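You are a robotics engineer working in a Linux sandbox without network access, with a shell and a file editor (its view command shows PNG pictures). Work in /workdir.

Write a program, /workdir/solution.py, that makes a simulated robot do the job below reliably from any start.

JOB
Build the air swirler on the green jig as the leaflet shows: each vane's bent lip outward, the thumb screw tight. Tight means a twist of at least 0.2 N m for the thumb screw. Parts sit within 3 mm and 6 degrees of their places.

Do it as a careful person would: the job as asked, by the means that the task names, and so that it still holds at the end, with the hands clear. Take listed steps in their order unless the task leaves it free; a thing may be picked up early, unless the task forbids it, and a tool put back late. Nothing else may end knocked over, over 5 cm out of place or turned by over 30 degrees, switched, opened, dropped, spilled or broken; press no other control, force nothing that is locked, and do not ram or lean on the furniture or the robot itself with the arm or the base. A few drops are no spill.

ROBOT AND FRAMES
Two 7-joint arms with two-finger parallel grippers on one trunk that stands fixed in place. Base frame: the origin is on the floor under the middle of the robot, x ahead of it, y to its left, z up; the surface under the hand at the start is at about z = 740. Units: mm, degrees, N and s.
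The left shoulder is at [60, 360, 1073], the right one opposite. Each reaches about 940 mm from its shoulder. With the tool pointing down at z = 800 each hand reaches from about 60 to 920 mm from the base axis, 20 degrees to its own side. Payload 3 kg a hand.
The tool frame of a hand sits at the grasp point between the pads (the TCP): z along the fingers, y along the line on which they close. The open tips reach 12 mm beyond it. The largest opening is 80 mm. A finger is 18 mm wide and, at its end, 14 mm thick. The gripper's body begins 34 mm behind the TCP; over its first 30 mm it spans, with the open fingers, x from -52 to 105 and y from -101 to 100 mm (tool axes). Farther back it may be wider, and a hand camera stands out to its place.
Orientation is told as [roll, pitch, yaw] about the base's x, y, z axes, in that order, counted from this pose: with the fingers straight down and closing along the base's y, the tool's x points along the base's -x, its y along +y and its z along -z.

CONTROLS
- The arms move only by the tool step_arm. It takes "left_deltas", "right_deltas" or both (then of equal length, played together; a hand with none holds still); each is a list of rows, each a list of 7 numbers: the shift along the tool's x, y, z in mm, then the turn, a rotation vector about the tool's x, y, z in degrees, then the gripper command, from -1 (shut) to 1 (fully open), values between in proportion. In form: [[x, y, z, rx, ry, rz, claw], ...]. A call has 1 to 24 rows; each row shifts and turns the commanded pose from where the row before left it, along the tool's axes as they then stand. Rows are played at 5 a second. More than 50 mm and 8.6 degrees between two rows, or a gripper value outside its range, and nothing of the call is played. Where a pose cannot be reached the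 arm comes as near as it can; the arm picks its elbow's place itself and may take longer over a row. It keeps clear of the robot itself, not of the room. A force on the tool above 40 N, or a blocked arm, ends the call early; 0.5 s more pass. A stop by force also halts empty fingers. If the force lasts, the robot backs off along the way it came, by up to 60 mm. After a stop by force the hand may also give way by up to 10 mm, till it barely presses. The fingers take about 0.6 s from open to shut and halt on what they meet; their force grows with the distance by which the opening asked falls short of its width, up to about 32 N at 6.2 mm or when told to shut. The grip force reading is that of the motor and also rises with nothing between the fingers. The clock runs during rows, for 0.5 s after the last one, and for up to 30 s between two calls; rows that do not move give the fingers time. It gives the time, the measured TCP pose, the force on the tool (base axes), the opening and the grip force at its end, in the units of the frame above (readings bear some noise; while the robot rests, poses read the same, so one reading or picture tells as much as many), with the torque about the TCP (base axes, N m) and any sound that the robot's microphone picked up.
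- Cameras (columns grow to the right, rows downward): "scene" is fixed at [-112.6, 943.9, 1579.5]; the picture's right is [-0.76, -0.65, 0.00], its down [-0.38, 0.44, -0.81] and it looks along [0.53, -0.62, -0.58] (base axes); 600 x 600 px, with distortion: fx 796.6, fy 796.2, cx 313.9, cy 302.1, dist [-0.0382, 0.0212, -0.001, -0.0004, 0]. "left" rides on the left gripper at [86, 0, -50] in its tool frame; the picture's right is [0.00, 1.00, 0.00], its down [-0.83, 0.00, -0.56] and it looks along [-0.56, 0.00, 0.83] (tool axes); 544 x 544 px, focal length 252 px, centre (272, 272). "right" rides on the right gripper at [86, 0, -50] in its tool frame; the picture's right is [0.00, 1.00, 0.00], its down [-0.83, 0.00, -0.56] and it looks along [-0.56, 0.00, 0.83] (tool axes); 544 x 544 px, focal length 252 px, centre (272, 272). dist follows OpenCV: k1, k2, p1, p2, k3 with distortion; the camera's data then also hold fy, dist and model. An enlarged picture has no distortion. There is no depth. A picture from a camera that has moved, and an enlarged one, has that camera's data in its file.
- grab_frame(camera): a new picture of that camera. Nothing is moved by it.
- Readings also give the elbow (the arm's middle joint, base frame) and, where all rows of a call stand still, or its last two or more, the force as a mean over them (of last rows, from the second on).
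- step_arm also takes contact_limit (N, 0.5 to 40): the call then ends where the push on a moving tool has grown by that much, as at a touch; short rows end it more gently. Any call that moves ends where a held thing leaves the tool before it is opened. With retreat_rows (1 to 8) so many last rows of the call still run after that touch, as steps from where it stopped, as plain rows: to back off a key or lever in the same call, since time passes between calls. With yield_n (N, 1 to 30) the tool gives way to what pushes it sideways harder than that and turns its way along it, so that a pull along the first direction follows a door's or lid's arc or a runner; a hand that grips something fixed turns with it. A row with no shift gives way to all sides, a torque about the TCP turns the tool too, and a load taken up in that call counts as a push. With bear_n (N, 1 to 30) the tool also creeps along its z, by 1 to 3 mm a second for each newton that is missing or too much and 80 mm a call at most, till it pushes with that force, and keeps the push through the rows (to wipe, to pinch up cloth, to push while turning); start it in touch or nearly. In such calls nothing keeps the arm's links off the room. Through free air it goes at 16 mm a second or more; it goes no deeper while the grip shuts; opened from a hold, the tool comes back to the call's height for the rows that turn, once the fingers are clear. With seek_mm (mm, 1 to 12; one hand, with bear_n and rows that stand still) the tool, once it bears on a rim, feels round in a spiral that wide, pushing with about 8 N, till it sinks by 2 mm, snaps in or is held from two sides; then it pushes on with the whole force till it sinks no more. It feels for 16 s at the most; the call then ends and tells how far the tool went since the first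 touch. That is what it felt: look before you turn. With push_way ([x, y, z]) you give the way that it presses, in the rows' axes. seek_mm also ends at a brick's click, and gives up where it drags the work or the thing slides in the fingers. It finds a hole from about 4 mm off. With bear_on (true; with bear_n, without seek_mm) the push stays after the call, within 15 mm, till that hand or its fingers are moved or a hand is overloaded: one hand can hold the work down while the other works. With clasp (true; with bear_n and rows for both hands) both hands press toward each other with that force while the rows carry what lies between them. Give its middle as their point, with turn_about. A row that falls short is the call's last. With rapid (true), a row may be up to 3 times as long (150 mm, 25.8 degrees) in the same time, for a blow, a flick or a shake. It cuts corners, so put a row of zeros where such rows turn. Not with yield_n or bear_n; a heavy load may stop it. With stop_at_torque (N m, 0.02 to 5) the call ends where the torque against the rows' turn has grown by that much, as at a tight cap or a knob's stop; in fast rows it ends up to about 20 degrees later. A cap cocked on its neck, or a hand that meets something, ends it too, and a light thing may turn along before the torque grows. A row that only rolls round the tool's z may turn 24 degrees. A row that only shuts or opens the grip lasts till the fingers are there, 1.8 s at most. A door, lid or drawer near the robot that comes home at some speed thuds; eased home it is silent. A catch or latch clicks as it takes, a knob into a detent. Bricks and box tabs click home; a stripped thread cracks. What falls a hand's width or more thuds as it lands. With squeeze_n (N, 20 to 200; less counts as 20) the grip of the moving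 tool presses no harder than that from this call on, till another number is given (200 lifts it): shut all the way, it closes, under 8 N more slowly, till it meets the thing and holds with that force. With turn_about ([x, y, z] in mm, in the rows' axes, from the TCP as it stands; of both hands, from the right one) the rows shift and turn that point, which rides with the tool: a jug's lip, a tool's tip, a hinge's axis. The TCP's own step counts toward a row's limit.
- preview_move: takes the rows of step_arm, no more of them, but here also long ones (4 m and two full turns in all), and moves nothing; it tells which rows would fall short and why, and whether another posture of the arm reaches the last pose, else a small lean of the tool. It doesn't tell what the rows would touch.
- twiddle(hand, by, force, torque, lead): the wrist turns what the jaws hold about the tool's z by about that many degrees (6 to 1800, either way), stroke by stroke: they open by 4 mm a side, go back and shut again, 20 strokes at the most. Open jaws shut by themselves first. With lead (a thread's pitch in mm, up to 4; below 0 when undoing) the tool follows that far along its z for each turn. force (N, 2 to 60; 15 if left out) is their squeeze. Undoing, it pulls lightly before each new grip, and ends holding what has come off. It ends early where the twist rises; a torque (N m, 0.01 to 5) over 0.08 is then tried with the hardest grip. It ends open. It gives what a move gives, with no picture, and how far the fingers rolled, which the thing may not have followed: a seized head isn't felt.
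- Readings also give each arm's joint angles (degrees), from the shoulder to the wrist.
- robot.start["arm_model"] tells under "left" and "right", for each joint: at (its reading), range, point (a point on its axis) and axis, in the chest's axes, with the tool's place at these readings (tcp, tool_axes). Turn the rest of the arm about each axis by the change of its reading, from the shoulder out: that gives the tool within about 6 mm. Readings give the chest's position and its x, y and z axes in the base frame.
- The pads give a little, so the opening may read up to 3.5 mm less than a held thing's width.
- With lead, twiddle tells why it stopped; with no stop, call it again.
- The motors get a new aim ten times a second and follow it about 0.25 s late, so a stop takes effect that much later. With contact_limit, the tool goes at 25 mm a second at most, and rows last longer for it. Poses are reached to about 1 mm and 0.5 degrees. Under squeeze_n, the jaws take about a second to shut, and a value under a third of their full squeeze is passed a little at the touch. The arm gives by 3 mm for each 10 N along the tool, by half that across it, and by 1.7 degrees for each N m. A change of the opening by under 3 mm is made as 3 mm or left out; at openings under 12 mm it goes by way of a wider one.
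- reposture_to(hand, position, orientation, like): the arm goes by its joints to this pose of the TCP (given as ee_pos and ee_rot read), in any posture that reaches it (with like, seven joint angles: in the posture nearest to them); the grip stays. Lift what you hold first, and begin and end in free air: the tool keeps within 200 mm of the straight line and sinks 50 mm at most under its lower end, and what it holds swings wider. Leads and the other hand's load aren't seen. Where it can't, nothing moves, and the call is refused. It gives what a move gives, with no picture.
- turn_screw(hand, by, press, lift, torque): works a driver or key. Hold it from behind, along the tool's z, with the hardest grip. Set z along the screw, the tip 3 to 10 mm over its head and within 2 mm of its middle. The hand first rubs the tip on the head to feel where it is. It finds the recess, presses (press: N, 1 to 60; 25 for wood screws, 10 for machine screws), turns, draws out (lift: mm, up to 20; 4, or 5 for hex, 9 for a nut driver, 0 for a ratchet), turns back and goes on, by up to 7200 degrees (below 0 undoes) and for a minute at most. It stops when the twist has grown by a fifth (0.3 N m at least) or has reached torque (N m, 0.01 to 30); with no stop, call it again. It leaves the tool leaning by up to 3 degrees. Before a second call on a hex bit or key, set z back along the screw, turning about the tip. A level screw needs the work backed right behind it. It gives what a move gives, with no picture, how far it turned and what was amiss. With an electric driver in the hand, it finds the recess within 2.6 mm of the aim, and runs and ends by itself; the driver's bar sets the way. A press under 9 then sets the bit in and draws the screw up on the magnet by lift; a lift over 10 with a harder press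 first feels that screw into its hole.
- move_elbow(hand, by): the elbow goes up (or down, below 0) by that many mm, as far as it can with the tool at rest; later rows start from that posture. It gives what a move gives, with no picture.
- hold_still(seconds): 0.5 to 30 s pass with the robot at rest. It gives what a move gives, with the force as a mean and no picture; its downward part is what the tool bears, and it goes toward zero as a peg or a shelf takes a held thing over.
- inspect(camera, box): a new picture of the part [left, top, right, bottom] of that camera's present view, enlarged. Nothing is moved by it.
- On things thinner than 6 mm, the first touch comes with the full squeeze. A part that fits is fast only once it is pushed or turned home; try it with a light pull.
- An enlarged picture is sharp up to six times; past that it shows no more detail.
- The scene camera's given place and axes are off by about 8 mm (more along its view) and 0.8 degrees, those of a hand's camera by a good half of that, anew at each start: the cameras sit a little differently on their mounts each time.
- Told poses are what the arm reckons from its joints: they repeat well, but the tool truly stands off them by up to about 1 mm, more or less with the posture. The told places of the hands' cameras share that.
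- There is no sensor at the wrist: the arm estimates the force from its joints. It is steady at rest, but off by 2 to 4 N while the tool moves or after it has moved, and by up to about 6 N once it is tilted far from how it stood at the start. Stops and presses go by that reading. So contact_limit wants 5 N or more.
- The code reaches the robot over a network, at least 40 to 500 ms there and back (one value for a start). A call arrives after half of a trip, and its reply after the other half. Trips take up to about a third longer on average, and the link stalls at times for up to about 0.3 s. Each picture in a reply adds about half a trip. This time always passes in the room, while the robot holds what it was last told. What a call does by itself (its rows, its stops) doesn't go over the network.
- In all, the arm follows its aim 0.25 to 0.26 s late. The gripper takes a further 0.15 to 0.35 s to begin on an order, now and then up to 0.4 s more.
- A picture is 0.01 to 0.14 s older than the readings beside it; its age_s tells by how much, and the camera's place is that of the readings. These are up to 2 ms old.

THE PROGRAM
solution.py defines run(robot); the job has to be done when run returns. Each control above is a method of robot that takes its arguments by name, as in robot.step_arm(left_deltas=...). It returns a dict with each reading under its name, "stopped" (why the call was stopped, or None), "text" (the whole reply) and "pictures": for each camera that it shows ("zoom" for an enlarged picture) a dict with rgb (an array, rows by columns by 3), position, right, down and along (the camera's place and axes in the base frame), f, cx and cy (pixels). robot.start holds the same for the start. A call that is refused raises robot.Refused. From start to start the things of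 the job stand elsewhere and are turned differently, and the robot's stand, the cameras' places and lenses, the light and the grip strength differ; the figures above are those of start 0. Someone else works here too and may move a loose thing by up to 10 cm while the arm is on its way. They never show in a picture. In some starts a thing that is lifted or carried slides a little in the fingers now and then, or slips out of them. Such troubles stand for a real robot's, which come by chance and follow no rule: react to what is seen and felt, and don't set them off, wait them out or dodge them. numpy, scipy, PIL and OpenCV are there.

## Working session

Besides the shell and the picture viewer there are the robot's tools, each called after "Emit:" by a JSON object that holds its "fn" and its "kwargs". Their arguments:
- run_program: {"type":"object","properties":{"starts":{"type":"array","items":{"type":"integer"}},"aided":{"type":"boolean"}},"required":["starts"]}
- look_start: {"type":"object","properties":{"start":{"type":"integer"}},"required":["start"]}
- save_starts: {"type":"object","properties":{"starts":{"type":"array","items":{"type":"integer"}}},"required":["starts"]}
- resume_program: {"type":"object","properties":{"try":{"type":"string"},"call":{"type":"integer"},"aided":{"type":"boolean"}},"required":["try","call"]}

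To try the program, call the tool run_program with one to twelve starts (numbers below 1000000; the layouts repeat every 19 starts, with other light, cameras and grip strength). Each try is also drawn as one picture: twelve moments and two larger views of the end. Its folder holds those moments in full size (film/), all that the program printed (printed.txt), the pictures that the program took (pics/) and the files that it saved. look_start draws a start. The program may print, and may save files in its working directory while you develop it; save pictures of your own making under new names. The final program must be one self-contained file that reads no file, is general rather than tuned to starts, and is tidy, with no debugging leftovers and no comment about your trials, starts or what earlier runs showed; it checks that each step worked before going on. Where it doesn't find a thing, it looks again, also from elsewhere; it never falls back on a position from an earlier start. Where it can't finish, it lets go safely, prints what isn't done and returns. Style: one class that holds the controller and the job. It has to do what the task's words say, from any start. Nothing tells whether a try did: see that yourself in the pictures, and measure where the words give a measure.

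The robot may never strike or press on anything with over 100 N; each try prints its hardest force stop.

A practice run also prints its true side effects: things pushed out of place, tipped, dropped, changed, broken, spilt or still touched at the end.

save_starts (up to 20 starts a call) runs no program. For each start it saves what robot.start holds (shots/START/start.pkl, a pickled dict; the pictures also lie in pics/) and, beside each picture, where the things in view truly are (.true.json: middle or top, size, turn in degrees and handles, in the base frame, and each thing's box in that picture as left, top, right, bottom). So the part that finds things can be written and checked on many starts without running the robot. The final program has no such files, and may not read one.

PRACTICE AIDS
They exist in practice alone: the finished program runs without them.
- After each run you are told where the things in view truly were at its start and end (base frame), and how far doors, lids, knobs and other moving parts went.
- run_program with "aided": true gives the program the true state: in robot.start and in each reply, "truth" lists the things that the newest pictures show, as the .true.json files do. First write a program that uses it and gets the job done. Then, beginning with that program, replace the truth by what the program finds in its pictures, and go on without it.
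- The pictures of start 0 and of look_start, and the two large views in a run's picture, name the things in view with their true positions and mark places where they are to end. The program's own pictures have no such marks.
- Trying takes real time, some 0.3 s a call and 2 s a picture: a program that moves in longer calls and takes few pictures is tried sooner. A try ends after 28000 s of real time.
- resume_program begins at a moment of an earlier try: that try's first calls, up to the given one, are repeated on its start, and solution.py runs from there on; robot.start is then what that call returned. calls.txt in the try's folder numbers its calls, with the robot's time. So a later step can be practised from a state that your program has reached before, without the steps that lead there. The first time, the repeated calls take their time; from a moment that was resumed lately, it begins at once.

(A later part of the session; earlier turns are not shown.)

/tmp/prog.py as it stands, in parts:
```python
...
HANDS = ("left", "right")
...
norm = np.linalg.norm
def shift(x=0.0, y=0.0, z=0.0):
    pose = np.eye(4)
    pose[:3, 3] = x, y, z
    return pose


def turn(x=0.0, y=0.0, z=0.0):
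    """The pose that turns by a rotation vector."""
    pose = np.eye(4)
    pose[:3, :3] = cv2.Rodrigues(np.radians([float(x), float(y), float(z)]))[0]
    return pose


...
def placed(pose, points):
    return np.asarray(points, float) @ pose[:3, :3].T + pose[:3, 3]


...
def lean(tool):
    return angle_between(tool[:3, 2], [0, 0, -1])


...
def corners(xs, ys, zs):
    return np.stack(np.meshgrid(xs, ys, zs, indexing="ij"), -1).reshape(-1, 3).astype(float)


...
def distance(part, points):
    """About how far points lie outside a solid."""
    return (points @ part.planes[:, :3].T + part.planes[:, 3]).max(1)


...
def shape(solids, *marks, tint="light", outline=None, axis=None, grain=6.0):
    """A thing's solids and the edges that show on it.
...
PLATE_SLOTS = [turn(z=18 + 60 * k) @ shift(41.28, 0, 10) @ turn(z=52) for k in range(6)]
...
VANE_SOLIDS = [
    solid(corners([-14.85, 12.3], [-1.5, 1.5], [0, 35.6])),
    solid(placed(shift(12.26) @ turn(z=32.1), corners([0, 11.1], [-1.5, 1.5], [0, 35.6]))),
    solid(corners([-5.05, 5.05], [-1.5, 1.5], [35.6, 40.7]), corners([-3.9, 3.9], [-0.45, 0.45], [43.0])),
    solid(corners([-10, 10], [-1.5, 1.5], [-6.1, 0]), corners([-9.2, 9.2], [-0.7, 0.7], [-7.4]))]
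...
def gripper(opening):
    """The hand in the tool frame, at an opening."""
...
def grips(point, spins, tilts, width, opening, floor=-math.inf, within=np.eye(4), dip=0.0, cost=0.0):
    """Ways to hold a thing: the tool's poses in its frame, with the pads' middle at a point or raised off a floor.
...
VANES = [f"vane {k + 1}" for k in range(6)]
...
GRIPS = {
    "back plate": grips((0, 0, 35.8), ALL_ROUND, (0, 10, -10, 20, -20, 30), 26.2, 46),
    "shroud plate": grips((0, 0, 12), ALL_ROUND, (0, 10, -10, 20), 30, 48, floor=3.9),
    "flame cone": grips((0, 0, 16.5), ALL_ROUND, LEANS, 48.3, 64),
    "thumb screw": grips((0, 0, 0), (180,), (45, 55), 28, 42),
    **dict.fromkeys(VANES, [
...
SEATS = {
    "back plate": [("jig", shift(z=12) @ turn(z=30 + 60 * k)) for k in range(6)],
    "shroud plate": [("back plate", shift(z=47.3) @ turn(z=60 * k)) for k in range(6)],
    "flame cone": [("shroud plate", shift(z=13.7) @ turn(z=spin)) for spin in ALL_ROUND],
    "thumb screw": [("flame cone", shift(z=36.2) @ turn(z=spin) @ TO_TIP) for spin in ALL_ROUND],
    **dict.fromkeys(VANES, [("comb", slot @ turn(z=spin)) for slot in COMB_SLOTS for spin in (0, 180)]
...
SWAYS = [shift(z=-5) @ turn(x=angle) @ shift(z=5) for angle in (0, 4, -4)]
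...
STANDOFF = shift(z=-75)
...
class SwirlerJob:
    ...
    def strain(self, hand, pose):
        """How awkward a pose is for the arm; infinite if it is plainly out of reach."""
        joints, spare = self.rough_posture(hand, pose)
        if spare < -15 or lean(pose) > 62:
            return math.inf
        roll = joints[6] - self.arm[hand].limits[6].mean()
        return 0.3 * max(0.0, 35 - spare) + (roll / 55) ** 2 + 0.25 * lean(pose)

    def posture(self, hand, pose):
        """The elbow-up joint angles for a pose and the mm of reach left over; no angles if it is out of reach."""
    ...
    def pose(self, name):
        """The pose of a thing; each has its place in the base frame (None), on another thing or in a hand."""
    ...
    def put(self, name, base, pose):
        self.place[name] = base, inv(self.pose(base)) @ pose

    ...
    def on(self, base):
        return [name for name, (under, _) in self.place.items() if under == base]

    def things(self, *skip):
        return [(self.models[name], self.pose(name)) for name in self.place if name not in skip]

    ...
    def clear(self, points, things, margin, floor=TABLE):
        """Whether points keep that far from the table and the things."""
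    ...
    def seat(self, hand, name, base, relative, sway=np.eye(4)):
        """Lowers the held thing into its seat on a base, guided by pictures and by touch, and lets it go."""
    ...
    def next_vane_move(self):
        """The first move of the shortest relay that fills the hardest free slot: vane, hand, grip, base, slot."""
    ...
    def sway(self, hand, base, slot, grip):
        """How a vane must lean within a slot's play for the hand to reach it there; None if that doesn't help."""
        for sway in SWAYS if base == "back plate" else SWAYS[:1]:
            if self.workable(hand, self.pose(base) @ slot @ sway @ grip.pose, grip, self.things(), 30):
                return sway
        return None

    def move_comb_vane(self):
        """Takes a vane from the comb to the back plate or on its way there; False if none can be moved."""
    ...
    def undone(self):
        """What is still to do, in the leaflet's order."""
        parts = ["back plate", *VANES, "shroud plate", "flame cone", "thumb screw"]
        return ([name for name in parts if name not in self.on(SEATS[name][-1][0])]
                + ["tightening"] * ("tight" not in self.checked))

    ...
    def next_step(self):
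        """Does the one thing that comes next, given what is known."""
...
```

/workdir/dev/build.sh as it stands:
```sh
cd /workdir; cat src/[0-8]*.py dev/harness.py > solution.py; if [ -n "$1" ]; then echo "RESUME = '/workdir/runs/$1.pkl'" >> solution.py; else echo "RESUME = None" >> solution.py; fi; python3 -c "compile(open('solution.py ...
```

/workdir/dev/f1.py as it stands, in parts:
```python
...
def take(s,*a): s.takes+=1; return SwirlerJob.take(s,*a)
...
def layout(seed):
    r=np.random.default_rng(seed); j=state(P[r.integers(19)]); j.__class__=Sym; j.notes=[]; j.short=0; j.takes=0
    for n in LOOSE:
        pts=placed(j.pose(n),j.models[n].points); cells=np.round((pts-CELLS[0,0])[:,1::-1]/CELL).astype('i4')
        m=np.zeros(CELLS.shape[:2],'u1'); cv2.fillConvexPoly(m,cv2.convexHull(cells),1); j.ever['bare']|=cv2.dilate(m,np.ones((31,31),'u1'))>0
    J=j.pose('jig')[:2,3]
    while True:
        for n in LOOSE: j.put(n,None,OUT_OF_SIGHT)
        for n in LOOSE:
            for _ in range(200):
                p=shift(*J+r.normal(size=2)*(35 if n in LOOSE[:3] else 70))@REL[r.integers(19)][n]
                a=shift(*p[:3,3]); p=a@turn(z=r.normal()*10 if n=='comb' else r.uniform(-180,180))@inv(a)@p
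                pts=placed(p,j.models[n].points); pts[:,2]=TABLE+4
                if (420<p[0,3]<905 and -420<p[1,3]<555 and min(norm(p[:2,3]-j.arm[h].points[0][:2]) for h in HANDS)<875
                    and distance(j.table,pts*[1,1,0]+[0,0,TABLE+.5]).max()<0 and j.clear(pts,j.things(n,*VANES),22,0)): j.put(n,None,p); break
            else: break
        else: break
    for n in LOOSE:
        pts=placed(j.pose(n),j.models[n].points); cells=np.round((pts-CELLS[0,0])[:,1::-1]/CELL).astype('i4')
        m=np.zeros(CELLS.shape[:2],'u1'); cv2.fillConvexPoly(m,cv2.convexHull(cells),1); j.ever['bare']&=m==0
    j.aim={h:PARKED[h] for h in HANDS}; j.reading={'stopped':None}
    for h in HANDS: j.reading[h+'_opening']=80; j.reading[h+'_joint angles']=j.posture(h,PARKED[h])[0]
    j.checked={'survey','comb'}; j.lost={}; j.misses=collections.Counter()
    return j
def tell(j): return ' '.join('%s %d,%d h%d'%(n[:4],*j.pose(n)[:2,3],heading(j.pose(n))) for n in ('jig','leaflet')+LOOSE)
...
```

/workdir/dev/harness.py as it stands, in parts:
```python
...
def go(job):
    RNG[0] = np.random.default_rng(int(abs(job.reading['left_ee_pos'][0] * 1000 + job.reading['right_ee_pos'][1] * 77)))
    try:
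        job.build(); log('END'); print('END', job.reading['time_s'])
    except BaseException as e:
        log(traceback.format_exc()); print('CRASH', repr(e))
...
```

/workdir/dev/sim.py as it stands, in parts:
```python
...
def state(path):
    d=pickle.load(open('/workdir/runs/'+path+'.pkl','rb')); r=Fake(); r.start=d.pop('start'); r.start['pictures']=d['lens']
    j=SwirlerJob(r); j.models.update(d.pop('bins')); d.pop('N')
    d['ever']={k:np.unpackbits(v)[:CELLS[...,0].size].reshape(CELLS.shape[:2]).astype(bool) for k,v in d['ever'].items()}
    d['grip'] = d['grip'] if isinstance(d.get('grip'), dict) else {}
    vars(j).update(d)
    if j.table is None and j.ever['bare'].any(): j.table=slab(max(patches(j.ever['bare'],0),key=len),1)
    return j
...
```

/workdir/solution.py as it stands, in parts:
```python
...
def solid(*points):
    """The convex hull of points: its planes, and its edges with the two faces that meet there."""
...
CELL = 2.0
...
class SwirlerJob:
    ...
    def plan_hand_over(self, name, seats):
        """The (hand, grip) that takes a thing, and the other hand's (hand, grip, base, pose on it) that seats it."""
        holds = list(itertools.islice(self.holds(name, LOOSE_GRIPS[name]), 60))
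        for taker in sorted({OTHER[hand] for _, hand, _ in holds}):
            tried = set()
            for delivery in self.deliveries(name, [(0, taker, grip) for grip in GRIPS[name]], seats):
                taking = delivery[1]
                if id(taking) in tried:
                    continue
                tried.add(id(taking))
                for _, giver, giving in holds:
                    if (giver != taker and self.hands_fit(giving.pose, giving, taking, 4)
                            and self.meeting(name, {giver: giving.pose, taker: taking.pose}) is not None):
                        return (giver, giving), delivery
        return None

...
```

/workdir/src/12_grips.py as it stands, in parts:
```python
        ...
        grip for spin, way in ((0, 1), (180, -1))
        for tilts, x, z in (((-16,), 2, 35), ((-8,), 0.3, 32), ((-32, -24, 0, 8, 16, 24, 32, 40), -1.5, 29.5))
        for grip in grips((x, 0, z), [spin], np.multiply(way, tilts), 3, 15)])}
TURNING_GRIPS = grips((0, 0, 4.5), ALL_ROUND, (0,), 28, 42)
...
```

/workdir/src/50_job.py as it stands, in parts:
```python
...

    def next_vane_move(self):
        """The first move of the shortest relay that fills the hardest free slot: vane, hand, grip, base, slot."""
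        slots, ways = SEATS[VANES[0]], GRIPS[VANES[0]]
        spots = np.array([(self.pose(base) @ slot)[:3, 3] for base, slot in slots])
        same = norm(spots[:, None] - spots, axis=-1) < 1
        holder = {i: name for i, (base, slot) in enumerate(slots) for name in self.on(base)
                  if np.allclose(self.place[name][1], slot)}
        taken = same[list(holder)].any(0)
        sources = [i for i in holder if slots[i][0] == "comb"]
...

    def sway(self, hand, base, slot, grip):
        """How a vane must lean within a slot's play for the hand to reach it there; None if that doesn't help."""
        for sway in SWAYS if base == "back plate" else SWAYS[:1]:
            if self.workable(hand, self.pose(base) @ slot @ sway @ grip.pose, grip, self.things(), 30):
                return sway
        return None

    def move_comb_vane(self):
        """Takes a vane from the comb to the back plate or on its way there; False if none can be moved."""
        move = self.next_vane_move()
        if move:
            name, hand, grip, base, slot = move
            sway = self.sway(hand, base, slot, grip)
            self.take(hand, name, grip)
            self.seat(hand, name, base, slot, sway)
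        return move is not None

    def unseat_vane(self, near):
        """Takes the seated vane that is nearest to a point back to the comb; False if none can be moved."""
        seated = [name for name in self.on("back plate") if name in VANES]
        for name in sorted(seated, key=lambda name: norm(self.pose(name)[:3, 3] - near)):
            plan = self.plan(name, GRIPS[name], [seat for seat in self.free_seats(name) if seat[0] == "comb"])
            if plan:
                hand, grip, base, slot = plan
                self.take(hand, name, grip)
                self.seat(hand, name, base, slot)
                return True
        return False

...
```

```bash
cd /workdir/dev; cat /tmp/fa.txt /tmp/fb.txt | grep "jig 802" | awk '{print $2}' | sort | uniq -c; cat > f2.py <<'E'
from f1 import *
def table(j,title):
    print(title)
    slots,ways=SEATS[VANES[0]],GRIPS[VANES[0]]
    for i,(base,slot) in enumerate(slots):
        row=[]
        for h in HANDS:
            r=''
            for g in ways:
                sw=j.sway(h,base,slot,g) if j.strain(h,j.pose(base)@slot@g.pose)<math.inf else None
                r+='.' if sw is None else '#' if sw is SWAYS[0] else 's'
            row.append(r)
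        hold=[n for n in j.on(base) if np.allclose(j.place[n][1],slot)]
        print(i,base[:4],j.pose(base).dot(slot)[:2,3].round(),*row,hold)
if __name__=='__main__':
  for seed in map(int,sys.argv[1].split(',')):
    j=layout(seed); print(tell(j))
    while j.undone()[0]=='back plate': j.next_step()
    table(j,'start')
    for k in range(14):
        m=j.next_vane_move()
        if not m: break
        print(m[0],m[1],[i for i,g in enumerate(GRIPS[VANES[0]]) if g is m[2]],[i for i,s in enumerate(SEATS[VANES[0]]) if s[1] is m[4]]); j.move_comb_vane()
    table(j,'end')
E
python3 f2.py 52,39
```

```text
     13 FAIL
jig 802,68 h0 leaf 1009,79 h0 back 730,314 h161 shro 846,511 h173 comb 602,-143 h-106 flam 877,-98 h-32 thum 754,-326 h13
start
0 comb [628. -57.] ##.####...##.####... ##.################# ['vane 1']
1 comb [628. -57.] ##..####..##..####.. ###################. []
2 comb [617. -91.] #######...#######... ##.################# ['vane 2']
3 comb [617. -91.] ##..########..#####. ##################.. []
4 comb [ 607. -126.] ######....######.... ##.################# ['vane 3']
5 comb [ 607. -126.] .#..######.#..###### #########.########.. []
6 comb [ 597. -161.] ######....######.... ##.################# ['vane 4']
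7 comb [ 597. -161.] .#..######.#..###### #########.########.. []
8 comb [ 587. -195.] ######....######.... ##.#########.####### ['vane 5']
9 comb [ 587. -195.] .#..######.#..###### ########..########.. []
10 comb [ 577. -230.] #####.....#####..... .#..######.#..###### ['vane 6']
11 comb [ 577. -230.] ....######....###### ######....######.... []
12 back [763.  77.] ##..########..###### .....s##.......s###. []
13 back [775.  37.] ##..#s.............. .....ss###.....ss### []
14 back [816.  29.] ##........##........ .................... []
15 back [843.  60.] .................... .................... []
16 back [831.  99.] .......s##....ss#### .................... []
17 back [790. 107.] ....####......####.. .................... []
vane 1 left [16] [16]
vane 2 left [0] [14]
vane 5 left [14] [17]
vane 3 left [1] [13]
vane 4 left [4] [12]
end
0 comb [628. -57.] ##.####...##.####... ##.################# []
1 comb [628. -57.] ##..####..##..####.. ###################. []
2 comb [617. -91.] #######...#######... ##.################# []
3 comb [617. -91.] ##..########..#####. ##################.. []
4 comb [ 607. -126.] ######....######.... ##.################# []
5 comb [ 607. -126.] .#..######.#..###### #########.########.. []
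6 comb [ 597. -161.] ######....######.... ##.################# []
7 comb [ 597. -161.] .#..######.#..###### #########.########.. []
8 comb [ 587. -195.] ######....######.... ##.#########.####### []
9 comb [ 587. -195.] .#..######.#..###### ########..########.. []
10 comb [ 577. -230.] #####.....#####..... .#..######.#..###### ['vane 6']
11 comb [ 577. -230.] ....######....###### ######....######.... []
12 back [763.  77.] ##..####s###..####s# .....s##.......s##.. ['vane 4']
13 back [775.  37.] ##..#s.............. .....ss#s#.....ss#s# ['vane 3']
14 back [816.  29.] ##........##........ .................... ['vane 2']
15 back [843.  60.] .................... .................... []
16 back [831.  99.] ........s#......##s# .................... ['vane 1']
17 back [790. 107.] ....####......####.. .................... ['vane 5']
jig 802,68 h0 leaf 1009,79 h0 back 749,272 h-47 shro 790,427 h-101 comb 743,-200 h-68 flam 603,-118 h171 thum 628,-322 h-142
start
0 comb [ 711. -117.] ##.#......####...... ##..###...##..###... ['vane 1']
1 comb [ 711. -117.] .....#####.....###.. ##..###...##..###... []
2 comb [ 724. -150.] ..#.........#....... ##..###...##..###... ['vane 2']
3 comb [ 724. -150.] ........##........## ##..###...##..###... []
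4 comb [ 737. -184.] .................... ##..###...##..###... ['vane 3']
5 comb [ 737. -184.] .................... ##..###...##..###... []
6 comb [ 750. -218.] .................... ##..###...##..###... ['vane 4']
7 comb [ 750. -218.] .................... ##..###...##..###... []
8 comb [ 763. -251.] .................... ##..###...##..###... ['vane 5']
9 comb [ 763. -251.] .................... ##..###...##..###... []
10 comb [ 776. -285.] .................... ##.####....#..###... ['vane 6']
11 comb [ 776. -285.] .................... ##..##....##..####.. []
12 back [843.  60.] .................... .................... []
13 back [831.  99.] .......s##....ss#### .................... []
14 back [790. 107.] ....####......####.. .................... []
15 back [763.  77.] ##..########..###### .....s##.......s###. []
16 back [775.  37.] ##..#s.............. .....ss###.....ss### []
17 back [816.  29.] ##........##........ .................... []
vane 1 right [4] [1]
vane 1 right [4] [0]
vane 1 right [4] [1]
vane 1 right [4] [0]
vane 1 right [4] [1]
vane 1 right [4] [0]
vane 1 right [4] [1]
vane 1 right [4] [0]
vane 1 right [4] [1]
vane 1 right [4] [0]
vane 1 right [4] [1]
vane 1 right [4] [0]
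vane 1 right [4] [1]
vane 1 right [4] [0]
end
0 comb [ 711. -117.] ##.#......####...... ##..###...##..###... ['vane 1']
1 comb [ 711. -117.] .....#####.....###.. ##..###...##..###... []
2 comb [ 724. -150.] ..#.........#....... ##..###...##..###... ['vane 2']
3 comb [ 724. -150.] ........##........## ##..###...##..###... []
4 comb [ 737. -184.] .................... ##..###...##..###... ['vane 3']
5 comb [ 737. -184.] .................... ##..###...##..###... []
6 comb [ 750. -218.] .................... ##..###...##..###... ['vane 4']
7 comb [ 750. -218.] .................... ##..###...##..###... []
8 comb [ 763. -251.] .................... ##..###...##..###... ['vane 5']
9 comb [ 763. -251.] .................... ##..###...##..###... []
10 comb [ 776. -285.] .................... ##.####....#..###... ['vane 6']
11 comb [ 776. -285.] .................... ##..##....##..####.. []
12 back [843.  60.] .................... .................... []
13 back [831.  99.] .......s##....ss#### .................... []
14 back [790. 107.] ....####......####.. .................... []
15 back [763.  77.] ##..########..###### .....s##.......s###. []
16 back [775.  37.] ##..#s.............. .....ss###.....ss### []
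17 back [816.  29.] ##........##........ .................... []
```

```bash
cd /workdir/dev; python3 - <<'E'
import glob,re
for d in sorted(glob.glob('/workdir/runs/*_start*')):
    s=int(d.split('start')[-1])
    if s%19==4: print(d, len(glob.glob(d+'/s*.pkl')))
E
grep -E "^ +[0-9]+ c" ../runs/031_start118/log.txt | grep -E "> (take|seat) |SETB" | cut -c1-170; cat > f3.py <<'E'
from f2 import *
for run in sys.argv[1].split(','):
    S=sorted(glob.glob('/workdir/runs/%s/s*.pkl'%run),key=lambda p:int(p.split('/s')[-1][:-4]))
    for p in S:
        j=state(p[14:-4])
        if j.place.get('back plate',(None,))[0]=='jig': break
    j.reading={}; print(p, X6(j.pose('jig')), X6(j.pose('leaflet')), X6(j.pose('back plate')), j.arm['left'].points[0]); table(j,run)
E
python3 f3.py 031_start118 | tail -8
```

```text
/workdir/runs/013_start4 3
/workdir/runs/014_start23 17
/workdir/runs/016_start42 1
/workdir/runs/024_start61 41
/workdir/runs/025_start80 18
/workdir/runs/026_start99 44
/workdir/runs/031_start118 20
   60 c45 > take left back plate grip<-1 0 39 h165 l10>
   81 c55 > seat left back plate jig <0 0 12 h-30 l0>
   85 c57 SETBACK the back plate slipped out of the fingers
  118 c75 > take left back plate grip<-0 0 39 h120 l10>
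  143 c83 > seat left back plate jig <0 0 12 h30 l0>
  158 c93 > take left vane 2 grip<1 0 38 h-0 l16>
  176 c102 > seat left vane 2 back plate <31 -28 10 h10 l0> <0 0 -0 h0 l4>
  190 c112 > take right vane 1 grip<-1 -0 33 h-0 l0>
  213 c122 > seat right vane 1 comb <-90 0 11 h-90 l0> <0 0 0 h0 l0>
  231 c133 > take left vane 1 grip<-1 -0 33 h-0 l8>
  249 c142 > seat left vane 1 back plate <39 13 10 h70 l0> <0 0 0 h0 l0>
  266 c153 > take right vane 6 grip<-2 0 33 h180 l0>
  285 c164 > seat right vane 6 comb <-90 0 11 h-90 l0> <0 0 0 h0 l0>
  305 c176 > take left vane 3 grip<1 0 38 h180 l16>
  328 c187 > seat left vane 3 back plate <-9 -40 10 h-50 l0> <0 0 0 h0 l0>
  342 c198 > take left vane 6 grip<-2 0 33 h180 l0>
  361 c207 > seat left vane 6 back plate <-39 -13 10 h-110 l0> <0 0 0 h0 l0>
  379 c220 > take right vane 5 grip<-2 0 33 h180 l0>
  397 c229 > seat right vane 5 comb <-90 0 11 h-90 l0> <0 0 0 h0 l0>
  415 c240 > take left vane 5 grip<-1 -0 33 h-0 l8>
  435 c249 > seat left vane 5 back plate <-31 28 10 h-170 l0> <0 0 0 h0 l0>
  448 c259 > take right vane 4 grip<-2 0 33 h180 l0>
  465 c267 > seat right vane 4 comb <-90 0 11 h-90 l0> <0 0 0 h0 l0>
  482 c278 > take left vane 4 grip<-1 -0 33 h-0 l8>
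  502 c287 > seat left vane 4 back plate <9 40 10 h130 l0> <0 0 0 h0 l0>
  524 c303 > take left shroud plate grip<-0 0 17 h135 l10>
  539 c311 > seat left shroud plate back plate <0 0 47 h0 l0>
  555 c321 > take left flame cone grip<-1 1 20 h135 l15>
  570 c329 > seat left flame cone shroud plate <0 0 14 h-45 l0>
  583 c339 > take right thumb screw grip<-2 -1 4 h24 l37>
  617 c356 > take right thumb screw grip<-2 0 2 h-0 l45>
  630 c364 > seat right thumb screw flame cone <0 0 36 h-90 l90>
10 comb [ 698. -246.] .................... ##..#####.##..#####. ['vane 6']
11 comb [ 698. -246.] .................... ##.####...##.####... []
12 back [828. 101.] .......s##....s####. .................... []
13 back [788. 109.] ....####......####.. .........s.........s []
14 back [760.  79.] ##..########..###### .....s##.......s###. []
15 back [773.  39.] ##..##.............. .....ss###.....ss### []
16 back [814.  31.] ##........##........ .................... []
17 back [841.  61.] s.........s......... .................... []
```

```bash
cd /workdir/dev; cat > f4.py <<'E'
from f2 import *
for run in sys.argv[1].split(','):
    S=sorted(glob.glob('/workdir/runs/%s/s*.pkl'%run),key=lambda p:int(p.split('/s')[-1][:-4]))
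    for p in S:
        j=state(p[14:-4])
        if j.place.get('back plate',(None,))[0]=='jig': break
    j.reading={}; print(run, X6(j.pose('jig')), X6(j.pose('leaflet')), j.arm['left'].points[0].round(1))
    slot=max(PLATE_SLOTS,key=lambda s:(j.pose('back plate')@s)[0,3]); things=j.things()
    for h in HANDS if len(sys.argv)>2 else ['left']:
      for gi,g in enumerate(GRIPS[VANES[0]][:10] if len(sys.argv)>2 else GRIPS[VANES[0]][:1]):
        row=[]
        for a in (0,4,-4,7,-7):
            pose=j.pose('back plate')@slot@shift(z=-5)@turn(x=a)@shift(z=5)@g.pose; pts=gripper(g.opening).points
            hit=[n[:4] for n in j.place if not all(j.clear(placed(pose@shift(z=-b),pts),[(j.models[n],j.pose(n))],1.2) for b in (0,8,16,28,45,75))]
            row.append('%d: %s %s'%(a,[round(j.posture(h,e)[1]) for e in (pose,shift(z=30)@pose,pose@STANDOFF)],','.join(hit)))
        print(' ',h,gi,' | '.join(row))
E
python3 f4.py 024_start61,025_start80,026_start99,031_start118; python3 f4.py 031_start118 all; grep -E "^ +[0-9]+ c" ../runs/031_start118/log.txt | sed -n '/c102 > seat/,/c112/p' | cut -c1-200
```

```text
024_start61 [800.2  70.2 740.    0.    0.    0. ] [1005.1   90.8  740.     0.     0.    -0.1] [  60.3  360.1 1072.9]
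  left 0 0: [-6, -4, 5]  | 4: [-21, -19, -14]  | -4: [5, 8, 24]  | 7: [-33, -31, -29]  | -7: [15, 18, 38] back
025_start80 [800.6  70.  740.    0.    0.    0.1] [1007.8   90.9  740.     0.     0.    -0.4] [  60.1  359.9 1073. ]
  left 0 0: [-7, -4, 5]  | 4: [-22, -20, -14]  | -4: [5, 8, 23]  | 7: [-34, -31, -29]  | -7: [14, 18, 37] back
026_start99 [799.6  69.2 740.    0.    0.    0.1] [1002.8   90.5  740.     0.     0.    -0.3] [  60.  360. 1073.]
  left 0 0: [-6, -4, 5]  | 4: [-22, -19, -14]  | -4: [5, 8, 24]  | 7: [-33, -31, -29]  | -7: [15, 18, 38] back
031_start118 [800.9  70.  740.    0.    0.    0.1] [1009.6   79.4  740.     0.     0.    -0.1] [  60.2  360.1 1073.2]
  left 0 0: [-7, -5, 5]  | 4: [-22, -20, -15]  | -4: [5, 8, 23]  | 7: [-34, -31, -30]  | -7: [14, 18, 37] back
031_start118 [800.9  70.  740.    0.    0.    0.1] [1009.6   79.4  740.     0.     0.    -0.1] [  60.2  360.1 1073.2]
  left 0 0: [-7, -5, 5]  | 4: [-22, -20, -15]  | -4: [5, 8, 23]  | 7: [-34, -31, -30]  | -7: [14, 18, 37] back
  left 1 0: [-19, -16, -11]  | 4: [-34, -32, -31]  | -4: [-4, -1, 9]  | 7: [-45, -43, -46]  | -7: [5, 8, 23] 
  left 2 0: [7, 11, 27] back | 4: [-2, -1, 11] back | -4: [17, 21, 42] back | 7: [-12, -8, -1] back | -7: [24, 29, 53] back
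  left 3 0: [1, 4, 18] back | 4: [-10, -7, 1] back | -4: [12, 16, 35] back | 7: [-21, -18, -13] back | -7: [21, 25, 48] back
  left 4 0: [-32, -29, -28]  | 4: [-47, -44, -48]  | -4: [-17, -14, -9]  | 7: [-58, -56, -63]  | -7: [-6, -4, 5] 
  left 5 0: [-46, -44, -48]  | 4: [-61, -59, -67]  | -4: [-32, -29, -29]  | 7: [-72, -70, -81]  | -7: [-21, -19, -15] 
  left 6 0: [-62, -59, -69]  | 4: [-76, -73, -87]  | -4: [-48, -45, -51]  | 7: [-86, -84, -101]  | -7: [-38, -35, -38] 
  left 7 0: [-78, -75, -90]  | 4: [-91, -88, -107]  | -4: [-65, -62, -74]  | 7: [-101, -98, -120]  | -7: [-55, -52, -61] 
  left 8 0: [-94, -91, -112]  | 4: [-106, -103, -127]  | -4: [-82, -79, -97]  | 7: [-115, -112, -139]  | -7: [-73, -70, -85] 
  left 9 0: [-110, -106, -133]  | 4: [-121, -117, -147]  | -4: [-99, -95, -119]  | 7: [-129, -126, -157]  | -7: [-91, -87, -109] 
  right 0 0: [-29, -27, -5]  | 4: [-33, -31, -11]  | -4: [-26, -23, -1]  | 7: [-36, -34, -15]  | -7: [-24, -21, -1] back
  right 1 0: [-55, -53, -42]  | 4: [-59, -57, -47]  | -4: [-52, -50, -37]  | 7: [-62, -60, -51]  | -7: [-50, -47, -34] 
  right 2 0: [2, 7, 49] back | 4: [-1, 4, 44] back | -4: [4, 10, 53] back | 7: [-1, 2, 41] back | -7: [5, 11, 56] back
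  right 3 0: [-1, -1, 25] back | 4: [-5, -2, 20] back | -4: [-1, -1, 29] back | 7: [-8, -5, 17] back | -7: [-1, -1, 31] back
  right 4 0: [-82, -80, -79]  | 4: [-86, -84, -84]  | -4: [-79, -77, -75]  | 7: [-89, -87, -88]  | -7: [-77, -74, -72] 
  right 5 0: [-111, -109, -118]  | 4: [-114, -112, -122]  | -4: [-108, -106, -114]  | 7: [-117, -115, -126]  | -7: [-106, -103, -111] 
  right 6 0: [-139, -137, -156]  | 4: [-143, -140, -160]  | -4: [-136, -134, -152]  | 7: [-145, -143, -164]  | -7: [-134, -132, -150] 
  right 7 0: [-167, -165, -193]  | 4: [-170, -168, -197]  | -4: [-165, -162, -189]  | 7: [-173, -170, -200]  | -7: [-163, -160, -187] 
  right 8 0: [-194, -191, -228]  | 4: [-197, -194, -232]  | -4: [-192, -189, -225]  | 7: [-199, -196, -235]  | -7: [-190, -187, -223] 
  right 9 0: [-219, -216, -261]  | 4: [-222, -218, -264]  | -4: [-217, -214, -258]  | 7: [-224, -221, -267]  | -7: [-216, -212, -256] 
  176 c102 > seat left vane 2 back plate <31 -28 10 h10 l0> <0 0 -0 h0 l4>
  179 c104   fit v38 vane 2 q0.88 d 0.4 0.0 0.0 0.1 -0.1 -0.6 <841 62 790 h39 l4>
  179 c104   fit v38 back plate q1.00 d -1.1 -0.0 0.9 -0.1 0.2 -0.2 <800 69 753 h30 l0>
  179 c104 > lower left <839 63 801 h42 l16> 7.4 [-10.7  -0.   36.9]
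  181 c105   offset [-0.53 -0.26  0.47]
  182 c106   offset [-0.13 -0.06 -0.03]
  183 c107   offset [-0.08 -0.22  0.07]
  186 c108   eased [838.7  63.2 802.5] F [-0.11 -0.78  3.55] open 2.7
  186 c108   offset [ 0.07 -0.17  1.37]
  186 c108   offset [ 0.07 -0.17  1.37]
  186 c108 < lower True cpu 0.0
  190 c112   fit v39 back plate q1.00 d 0.1 -0.4 0.8 -0.2 0.2 -0.1 <800 69 753 h30 l0>
```

```bash
cd /workdir/dev; cat > f5.py <<'E'
from f2 import *
j=state('031_start118/s93'); j.reading={}
for n in VANES+['shroud plate','flame cone','thumb screw']: del j.place[n]
plate=[(j.models['back plate'],j.pose('back plate'))]
V=j.models['vane']; lip=[(shape(VANE_SOLIDS[1:2]),np.eye(4))]
pad=corners(np.linspace(-9,9,19),[0],np.linspace(-6,11,18))
print('tilt z x overlap | sway: clear of post at opening 15 / 11')
for tilt in (-16,-20,-24,-28,-32,-40):
  for z in (35,37,39,41):
    best=None
    for x in np.arange(6,-4,-0.5):
        g=grips((x,0,z),[0],[tilt],3,15)[0]; p=placed(g.pose,pad)
        if p[p[:,2]<36.5,0].max(initial=-99)<14.3: break
    area=np.sum(np.any([distance(s,p)<0 for s in VANE_SOLIDS[::2]],axis=0))
    row=[]
    for a in (0,-4,-5.5):
        pose=j.pose('back plate')@PLATE_SLOTS[0]@shift(z=-5)@turn(x=a)@shift(z=5)@g.pose
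        row.append(''.join('y' if all(j.clear(placed(pose@shift(z=-b),gripper(o).points),plate,1.2) for b in (0,8,16,28,45,75)) else '-' for o in (15,12)))
    print(tilt,z,x,area,row)
for g in GRIPS[VANES[0]][:10]:
    p=placed(g.pose,pad); print(round(lean(g.pose)),np.sum(np.any([distance(s,p)<0 for s in VANE_SOLIDS[::2]],axis=0)),p[p[:,2]<36.5,0].max().round(1))
E
python3 f5.py
```

```text
tilt z x overlap | sway: clear of post at opening 15 / 11
-16 35 3.5 228 ['yy', 'yy', 'yy']
-16 37 3.5 190 ['yy', 'yy', 'yy']
-16 39 3.5 155 ['yy', 'yy', 'yy']
-16 41 3.5 122 ['yy', 'yy', 'yy']
-20 35 3.0 232 ['--', '--', '--']
-20 37 3.0 196 ['yy', '--', '--']
-20 39 3.0 159 ['yy', 'yy', 'yy']
-20 41 4.0 120 ['yy', 'yy', 'yy']
-24 35 2.5 235 ['--', '--', '--']
-24 37 2.5 193 ['--', '--', '--']
-24 39 2.5 157 ['--', '--', '--']
-24 41 5.5 113 ['yy', 'yy', 'yy']
-28 35 2.5 235 ['--', '--', '--']
-28 37 2.5 194 ['--', '--', '--']
-28 39 2.5 155 ['--', '--', '--']
-28 41 6.0 114 ['yy', 'yy', 'yy']
-32 35 2.5 235 ['--', '--', '--']
-32 37 2.5 193 ['--', '--', '--']
-32 39 4.0 154 ['--', '--', '--']
-32 41 6.0 114 ['yy', '--', '--']
-40 35 2.0 240 ['--', '--', '--']
-40 37 3.0 195 ['--', '--', '--']
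-40 39 5.0 154 ['--', '--', '--']
-40 41 6.0 117 ['--', '--', '--']
16 239 12.8
8 289 10.3
32 334 10.2
24 331 9.9
0 306 7.5
8 309 8.6
16 315 9.7
24 322 10.5
32 328 11.0
40 334 11.3
```

```bash
cd /workdir/dev; cat > f6.py <<'E'
from f2 import *
j=state('031_start118/s93'); j.reading={}
for n in VANES+['shroud plate','flame cone','thumb screw','comb','block']: j.place.pop(n,None)
J=j.pose('jig'); fixed={n:j.pose(n) for n in j.on(None)}; T=j.table
G=GRIPS[VANES[0]][:10]; extra=[grips((x,0,41),[0],[t],3,15)[0] for x,t in ((5.5,-24),(6,-28))]
def margin(slot,gs,sways):
    best=(-99,)
    for h in HANDS:
        for k,g in enumerate(gs):
            for a in sways:
                pose=j.pose('back plate')@slot@shift(z=-5)@turn(x=a)@shift(z=5)@g.pose
                for flip in (np.eye(4),turn(z=180)):
                    q=pose@flip; R=[j.posture(h,e) for e in (q,shift(z=30)@q,q@STANDOFF)]
                    m=min(r[1] if r[0] is not None else min(r[1],-1) for r in R)
                    if m>best[0] and all(j.clear(placed(q@shift(z=-b),gripper(15).points),j.things(),1.2) for b in (0,8,16,28,45,75)): best=(m,h[0],k,a)
    return best
for x,y in ((750,-80),(750,-30),(750,20),(800,-30),(800,20),(800,70),(800,120),(800,170)):
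    d=shift(x-J[0,3],y-J[1,3])
    for n,p in fixed.items(): j.put(n,None,d@p)
    out=[]
    for gs,sw in ((G,(0,4,-4)),(G,(0,4,-4,5.5,-5.5)),(G+extra,(0,4,-4)),(G+extra,(0,4,-4,5.5,-5.5))):
        ms=sorted(margin(s,gs,sw) for s in PLATE_SLOTS if (j.pose('back plate')@s)[0,3]>x)
        out.append(' '.join('%d%s'%(m[0],''.join(map(str,m[1:3]))) for m in ms))
    print(x,y,' | '.join(out),flush=True)
E
python3 f6.py
```

```text
750 -80 45r0 75r0 106r0 | 48r1 75r0 109r0 | 47r10 94r11 115r11 | 52r10 97r11 117r11
750 -30 55l9 56r0 87r0 | 56r0 58l9 91r0 | 55l9 78r11 98r11 | 58l9 80r11 100r11
750 20 35r0 66r0 70l9 | 35r0 70r0 72l9 | 58r11 70l9 79l11 | 59r11 72l9 80r11
800 -30 11r0 16l9 43r0 | 11r0 19l9 46r0 | 16l9 34r11 57r11 | 19l9 35r11 60r11
800 20 -2r0 23r0 29l9 | -2r0 26r0 32l9 | 14r11 29l9 38r11 | 16r11 32l9 41r11
800 70 5l0 31l0 40l9 | 5l0 31l0 43l9 | 15l11 40l9 56l11 | 19l11 43l9 56l11
800 120 23l0 47l9 49l0 | 23l0 49l0 51l8 | 33l11 47l9 74l11 | 37l11 51l8 74l11
800 170 38l0 53l8 65l0 | 38l0 57l8 65l0 | 49l11 53l8 89l11 | 53l11 57l8 89l11
```

```bash
cd /workdir/dev; cp -r ../src src_v2; python3 - <<'E'
import re,glob
p='/workdir/src/50_job.py'; s=open(p).read()
a=s.index("    def next_vane_move(self):"); b=s.index("    def sway(self")
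s=s[:a]+'''    def plan_relay(self):
        """A vane in the comb and the moves, each a (hand, grip, base, slot, sway), that fill the hardest free slot."""
        slots, ways = SEATS[VANES[0]], GRIPS[VANES[0]]
        spots = np.array([(self.pose(base) @ slot)[:3, 3] for base, slot in slots])
        same = norm(spots[:, None] - spots, axis=-1) < 1
        holder = {i: name for i, (base, slot) in enumerate(slots) for name in self.on(base)
                  if np.allclose(self.place[name][1], slot)}
        taken, on_plate = same[list(holder)].any(0), np.array([base != "comb" for base, _ in slots])
        sources = [i for i in holder if not on_plate[i]]
        arriving = np.array([[[grip.cost + self.strain(hand, self.pose(base) @ slot @ grip.pose) for grip in ways]
                              for hand in HANDS] for base, slot in slots])
        leaving, sways = arriving + 60 + 300 * on_plate[:, None, None], {}
        while True:
            hops = leaving[:, None] + arriving[None]
            hop = np.where(taken & ~same, math.inf, hops.min(axis=(2, 3)))
            total, before = shortest_path(np.where(np.isfinite(hop), hop, 0), return_predecessors=True)
            relays = []
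            for target in np.flatnonzero(on_plate & ~taken):
                source, chain = min(sources, key=lambda i: total[i, target], default=None), [target]
                if source is not None and total[source, target] < math.inf:
                    while chain[0] != source:
                        chain.insert(0, before[source, chain[0]])
                    uses = [(i, *np.unravel_index(hops[a, b].argmin(), arriving.shape[1:]))
                            for a, b in zip(chain, chain[1:]) for i in (a, b)]
                    relays.append((total[source, target], uses))
            if not relays:
                return None, []
            fresh = {use for _, uses in relays for use in uses} - set(sways)
            if not fresh:
                _, uses = max(relays)
                return holder[uses[0][0]], [(HANDS[h], ways[g], *slots[i], sways[i, h, g]) for i, h, g in uses[1::2]]
            for i, h, g in fresh:
                sway = sways[i, h, g] = self.sway(HANDS[h], *slots[i], ways[g])
                if sway is not SWAYS[0]:
                    leaving[i, h, g] = math.inf
                    arriving[i, h, g] += math.inf if sway is None else 150

'''+s[b:]
a=s.index("    def move_comb_vane(self):"); b=s.index("    def unseat_vane(self")
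s=s[:a]+'''    def move_comb_vane(self):
        """Takes a vane from the comb to the back plate, by way of other slots if need be; False if none can go."""
        name, moves = self.plan_relay()
        for hand, grip, base, slot, sway in moves:
            if name in self.lost:
                break
            self.take(hand, name, grip)
            self.seat(hand, name, base, slot, sway)
        return bool(moves)

'''+s[b:]
open(p,'w').write(s)
p='/workdir/src/12_grips.py'; s=open(p).read()
old='''        for tilts, x, z in (((-16,), 2, 35), ((-8,), 0.3, 32), ((-32, -24, 0, 8, 16, 24, 32, 40), -1.5, 29.5))
        for grip in grips((x, 0, z), [spin], np.multiply(way, tilts), 3, 15)])}'''
new='''        for tilts, x, z, cost in (((-28,), 6, 41, 100), ((-16,), 2, 35, 0), ((-8,), 0.3, 32, 0),
                                  ((-32, -24, 0, 8, 16, 24, 32, 40), -1.5, 29.5, 0))
        for grip in grips((x, 0, z), [spin], np.multiply(way, tilts), 3, 15, cost=cost)])}'''
assert s.count(old)==1; open(p,'w').write(s.replace(old,new))
E
grep -n "next_vane_move" ../src/* harness.py; export OMP_NUM_THREADS=1 OPENBLAS_NUM_THREADS=1; (python3 f1.py 39,52,55,71,72,86,93 > /tmp/fa.txt 2>&1 &  python3 f1.py 99,136,156,161,179,183 > /tmp/fb.txt 2>&1; wait); cat /tmp/fa.txt /tmp/fb.txt | cut -c1-420
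```

```text
39 ok takes 14 short 0 cpu 14 | jig 802,68 h0 leaf 1009,79 h0 back 749,272 h-47 shro 790,427 h-101 comb 743,-200 h-68 flam 603,-118 h171 thum 628,-322 h-142 | [] []
52 ok takes 11 short 0 cpu 7 | jig 802,68 h0 leaf 1009,79 h0 back 730,314 h161 shro 846,511 h173 comb 602,-143 h-106 flam 877,-98 h-32 thum 754,-326 h13 | ['lay right thumb screw'] []
55 ok takes 13 short 0 cpu 10 | jig 802,68 h0 leaf 1009,79 h0 back 736,237 h-113 shro 807,477 h133 comb 699,-168 h-98 flam 657,53 h34 thum 821,-105 h90 | ['move_away thumb screw', 'lay right thumb screw'] []
71 ok takes 13 short 0 cpu 11 | jig 802,68 h0 leaf 1009,79 h0 back 635,144 h47 shro 791,477 h-80 comb 663,-192 h-81 flam 787,-309 h-179 thum 690,-360 h135 | ['lay right thumb screw'] []
72 ok takes 12 short 0 cpu 7 | jig 802,68 h0 leaf 1009,79 h0 back 840,268 h-154 shro 731,459 h178 comb 651,-179 h-117 flam 801,-78 h6 thum 756,-305 h8 | ['lay right thumb screw'] []
86 ok takes 12 short 0 cpu 8 | jig 802,68 h0 leaf 1009,79 h0 back 712,340 h-66 shro 772,548 h144 comb 631,-139 h-62 flam 681,92 h62 thum 851,-127 h-128 | ['lay right thumb screw'] []
93 ok takes 14 short 0 cpu 10 | jig 802,68 h0 leaf 1009,79 h0 back 567,192 h-51 shro 811,332 h-42 comb 692,-193 h-94 flam 773,-83 h-67 thum 895,-114 h136 | ['move_away thumb screw', 'lay right thumb screw'] []
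99 ok takes 12 short 0 cpu 11 | jig 802,68 h0 leaf 1009,79 h0 back 722,267 h-167 shro 698,467 h177 comb 674,-194 h-103 flam 599,105 h56 thum 532,-173 h-153 | [] []
136 ok takes 15 short 0 cpu 13 | jig 802,68 h0 leaf 1009,79 h0 back 583,174 h-60 shro 804,462 h-119 comb 741,-158 h-70 flam 722,283 h34 thum 710,-299 h114 | ['lay right thumb screw'] []
156 ok takes 18 short 0 cpu 16 | jig 802,68 h0 leaf 1009,79 h0 back 641,88 h-167 shro 755,372 h57 comb 781,-214 h-87 flam 626,-222 h-156 thum 714,-64 h-105 | ['lay right thumb screw'] []
161 ok takes 16 short 0 cpu 13 | jig 802,68 h0 leaf 1009,79 h0 back 736,268 h-115 shro 850,457 h-102 comb 768,-154 h-84 flam 573,21 h44 thum 675,-10 h-53 | ['lay right thumb screw'] []
179 ok takes 11 short 0 cpu 10 | jig 802,68 h0 leaf 1009,79 h0 back 780,233 h-151 shro 762,478 h133 comb 645,-113 h-117 flam 619,38 h-141 thum 696,-233 h80 | [] []
183 ok takes 13 short 0 cpu 10 | jig 802,68 h0 leaf 1009,79 h0 back 606,187 h-178 shro 783,435 h-53 comb 690,-158 h-82 flam 776,-288 h-43 thum 874,-335 h-136 | ['lay right thumb screw'] []
```

```bash
cd /workdir/dev; python3 - <<'E'
import glob
for p in glob.glob('/workdir/src/*.py'):
    s=open(p).read()
    old="[(0, taker, grip) for grip in GRIPS[name]]"
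    if old in s: s=s.replace(old,"[(grip.cost, taker, grip) for grip in GRIPS[name]]"); print(p)
    old="((-28,), 6, 41, 100)"
    if old in s: s=s.replace(old,"((-28,), 6, 41, 200)"); print(p)
    open(p,'w').write(s)
p='f1.py'; s=open(p).read()
old="    J=j.pose('jig')[:2,3]\n"
new='''    if seed>=1000:
        d=np.array([r.choice([550,600,650,700,750,800]),r.choice([-80,-30,20,70,120,170])])-j.pose('jig')[:2,3]; d=np.round(d/50)*50
        for n in j.on(None): j.put(n,None,shift(*d)@j.pose(n))
        j.table=solid(j.table.points+[*d,0])
        j.ever={k:ndimage.shift(v,d/CELL,order=0) for k,v in j.ever.items()}
'''+old
assert s.count(old)==1; open(p,'w').write(s.replace(old,new))
E
cd ..; sh dev/build.sh; echo "
for _g in GRIPS[VANES[0]]:
    if _g.cost: _g.cost = -20" >> solution.py
```

```text
/workdir/src/40_handling.py
/workdir/src/12_grips.py
```

Emit:
{"fn": "run_program", "kwargs": {"starts": [137,141]}}

```text
start 137: the program ran to its end; ended at 781 s after 308 calls; force stops 0; side effects: none; picture: runs/033_start137/film.png
truly, at the start (base frame, mm): back plate middle [594.0, 153.0, 773.0], turned 92.0 degrees; swirl vane middle [725.0, -65.0, 769.0], turned -8.0 degrees; swirl vane middle [720.0, -100.0, 769.0], turned -8.0 degrees; swirl vane middle [715.0, -136.0, 769.0], turned -8.0 degrees; swirl vane middle [710.0, -171.0, 769.0], turned -8.0 degrees; swirl vane middle [705.0, -207.0, 769.0], turned -8.0 degrees; swirl vane middle [699.0, -243.0, 769.0], turned -8.0 degrees; shroud plate middle [829.0, 415.0, 747.0], turned -124.0 degrees; flame cone middle [833.0, 243.0, 750.0], turned -128.0 degrees; thumb screw middle [910.0, -128.0, 754.0], turned -30.0 degrees; vane comb middle [708.0, -156.0, 745.0], turned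 -98.0 degrees; screw block middle [870.0, -200.0, 754.0], turned -90.0 degrees
truly, at the end (base frame, mm): back plate middle [800.0, 70.0, 785.0], turned 90.0 degrees; swirl vane middle [782.0, 107.0, 781.0], turned 161.0 degrees; swirl vane middle [759.0, 73.0, 781.0], turned -139.0 degrees; swirl vane middle [841.0, 66.0, 781.0], turned 41.0 degrees; swirl vane middle [823.0, 103.0, 781.0], turned 101.0 degrees; swirl vane middle [818.0, 33.0, 781.0], turned -20.0 degrees; swirl vane middle [776.0, 36.0, 781.0], turned -79.0 degrees; shroud plate middle [800.0, 70.0, 806.0], turned -90.0 degrees; flame cone middle [800.0, 70.0, 824.0], turned -142.0 degrees; thumb screw middle [800.0, 70.0, 826.0], turned -119.0 degrees; vane comb middle [708.0, -156.0, 745.0], turned -98.0 degrees; screw block middle [870.0, -200.0, 754.0], turned -90.0 degrees
END 780.8

start 141: the program ran to its end; ended at 627 s after 279 calls; force stops 0; side effects: none; picture: runs/033_start141/film.png
truly, at the start (base frame, mm): back plate middle [625.0, 297.0, 773.0], turned -23.0 degrees; swirl vane middle [547.0, -88.0, 769.0], turned -35.0 degrees; swirl vane middle [526.0, -117.0, 769.0], turned -35.0 degrees; swirl vane middle [505.0, -147.0, 769.0], turned -35.0 degrees; swirl vane middle [484.0, -176.0, 769.0], turned -35.0 degrees; swirl vane middle [463.0, -206.0, 769.0], turned -35.0 degrees; swirl vane middle [443.0, -235.0, 769.0], turned -35.0 degrees; shroud plate middle [630.0, 548.0, 747.0], turned -51.0 degrees; flame cone middle [539.0, 57.0, 750.0], turned 8.0 degrees; thumb screw middle [675.0, -51.0, 754.0], turned -50.0 degrees; vane comb middle [490.0, -162.0, 745.0], turned -125.0 degrees; screw block middle [720.0, -200.0, 754.0],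 turned -90.0 degrees; swirler leaflet middle [908.0, 58.0, 873.0], turned -93.0 degrees
truly, at the end (base frame, mm): back plate middle [650.0, 70.0, 785.0], turned -31.0 degrees; swirl vane middle [609.0, 74.0, 781.0], turned -140.0 degrees; swirl vane middle [674.0, 104.0, 781.0], turned 100.0 degrees; swirl vane middle [667.0, 33.0, 781.0], turned -21.0 degrees; swirl vane middle [625.0, 37.0, 781.0], turned -81.0 degrees; swirl vane middle [633.0, 108.0, 781.0], turned 160.0 degrees; swirl vane middle [691.0, 66.0, 781.0], turned 39.0 degrees; shroud plate middle [650.0, 70.0, 806.0], turned -90.0 degrees; flame cone middle [650.0, 70.0, 824.0], turned 67.0 degrees; thumb screw middle [650.0, 70.0, 826.0], turned 83.0 degrees; screw block middle [720.0, -200.0, 754.0], turned -90.0 degrees; parts bin middle [940.0, -400.0, 800.0], turned -94.0 degrees; parts bin middle [940.0, 540.0, 800.0], turned -87.0 degrees; vane comb middle [490.0, -162.0, 745.0], turned -125.0 degrees; swirler leaflet middle [908.0, 58.0, 873.0], turned -93.0 degrees
END 627.0
```

```bash
cd /workdir/runs; for s in 137 141; do grep -E "^ +[0-9]+ c" 033_start$s/log.txt | grep -E "> take.*vane|SETB|< lower False|> lose|fit v.* vane.*(79|80|81)[0-9] h|call step" | cut -c1-130 | head -34; done
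```

```text
  112 c63 > take right vane 4 grip<4 0 44 h-0 l28>
  165 c88 > take left vane 4 grip<-0 -0 32 h-0 l24>
  192 c100   fit v31 vane 4 q0.83 d 0.3 -0.0 0.1 -0.1 -0.3 -0.2 <827 103 790 h100 l0>
  206 c108 > take left vane 1 grip<-1 -0 33 h-0 l0>
  231 c118   fit v34 vane 1 q0.83 d -0.1 0.0 -0.1 0.1 -0.2 -0.5 <786 111 790 h160 l0>
  244 c126 > take left vane 2 grip<-0 0 35 h180 l8>
  266 c136   fit v37 vane 2 q0.78 d 0.4 0.0 0.2 0.1 -0.1 0.3 <759 80 791 h-139 l0>
  279 c144 > take left vane 3 grip<4 0 44 h-0 l28>
  300 c154   fit v40 vane 3 q0.78 d -0.3 -0.2 -0.2 -0.2 -0.0 -0.2 <839 63 791 h40 l0>
  315 c163 > take left vane 5 grip<4 0 44 h180 l28>
  335 c172   fit v43 vane 5 q0.65 d 0.8 0.2 0.3 0.6 -0.3 -0.2 <813 33 792 h-20 l1>
  353 c183 > take right vane 6 grip<-0 -0 32 h-0 l24>
  383 c196   fit v46 vane 6 q0.84 d 0.1 -0.0 0.1 0.1 -0.3 -0.2 <771 42 791 h-80 l0>
  553 c277   call step_arm stopped in row 4 (right hand): it sank and bears again, or is held from two sides; the com | the right 
  553 c277 < lower False cpu 0.0
   91 c65 > take left vane 6 grip<4 0 44 h-0 l28>
  113 c76   fit v27 vane 6 q0.83 d -0.1 -0.3 0.0 0.1 0.5 0.4 <690 61 790 h40 l0>
  124 c84 > take left vane 5 grip<-1 -0 33 h-0 l0>
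  145 c94   fit v30 vane 5 q0.86 d -0.1 0.0 -0.0 0.1 -0.0 -0.4 <636 110 790 h160 l0>
  158 c104 > take right vane 1 grip<-1 -0 33 h-0 l0>
  195 c125 > take right vane 2 grip<4 0 44 h-0 l28>
  219 c135   fit v36 vane 2 q0.77 d 0.5 -0.4 0.3 0.1 -0.4 1.1 <679 102 790 h101 l1>
  231 c143 > take right vane 3 grip<4 0 44 h-0 l28>
  264 c163 > take right vane 4 grip<4 0 44 h-0 l28>
  394 c237   call step_arm stopped in row 11 (right hand): the force on the tool changed by as much as was asked; the | 
```

```bash
cd /workdir/dev; export OMP_NUM_THREADS=1 OPENBLAS_NUM_THREADS=1; (python3 f1.py 1000 1100 > /tmp/fa.txt 2>&1 &  python3 f1.py 1100 1200 > /tmp/fb.txt 2>&1; wait); cat /tmp/fa.txt /tmp/fb.txt | awk '{print $2}' | sort | uniq -c; cat /tmp/fa.txt /tmp/fb.txt | grep -v "short 0 .*\[\]$" | cut -c1-480
```

```text
Still running in the background as job /tmp/bash_jobs.1000/804128deb815 (pid 11564).
```

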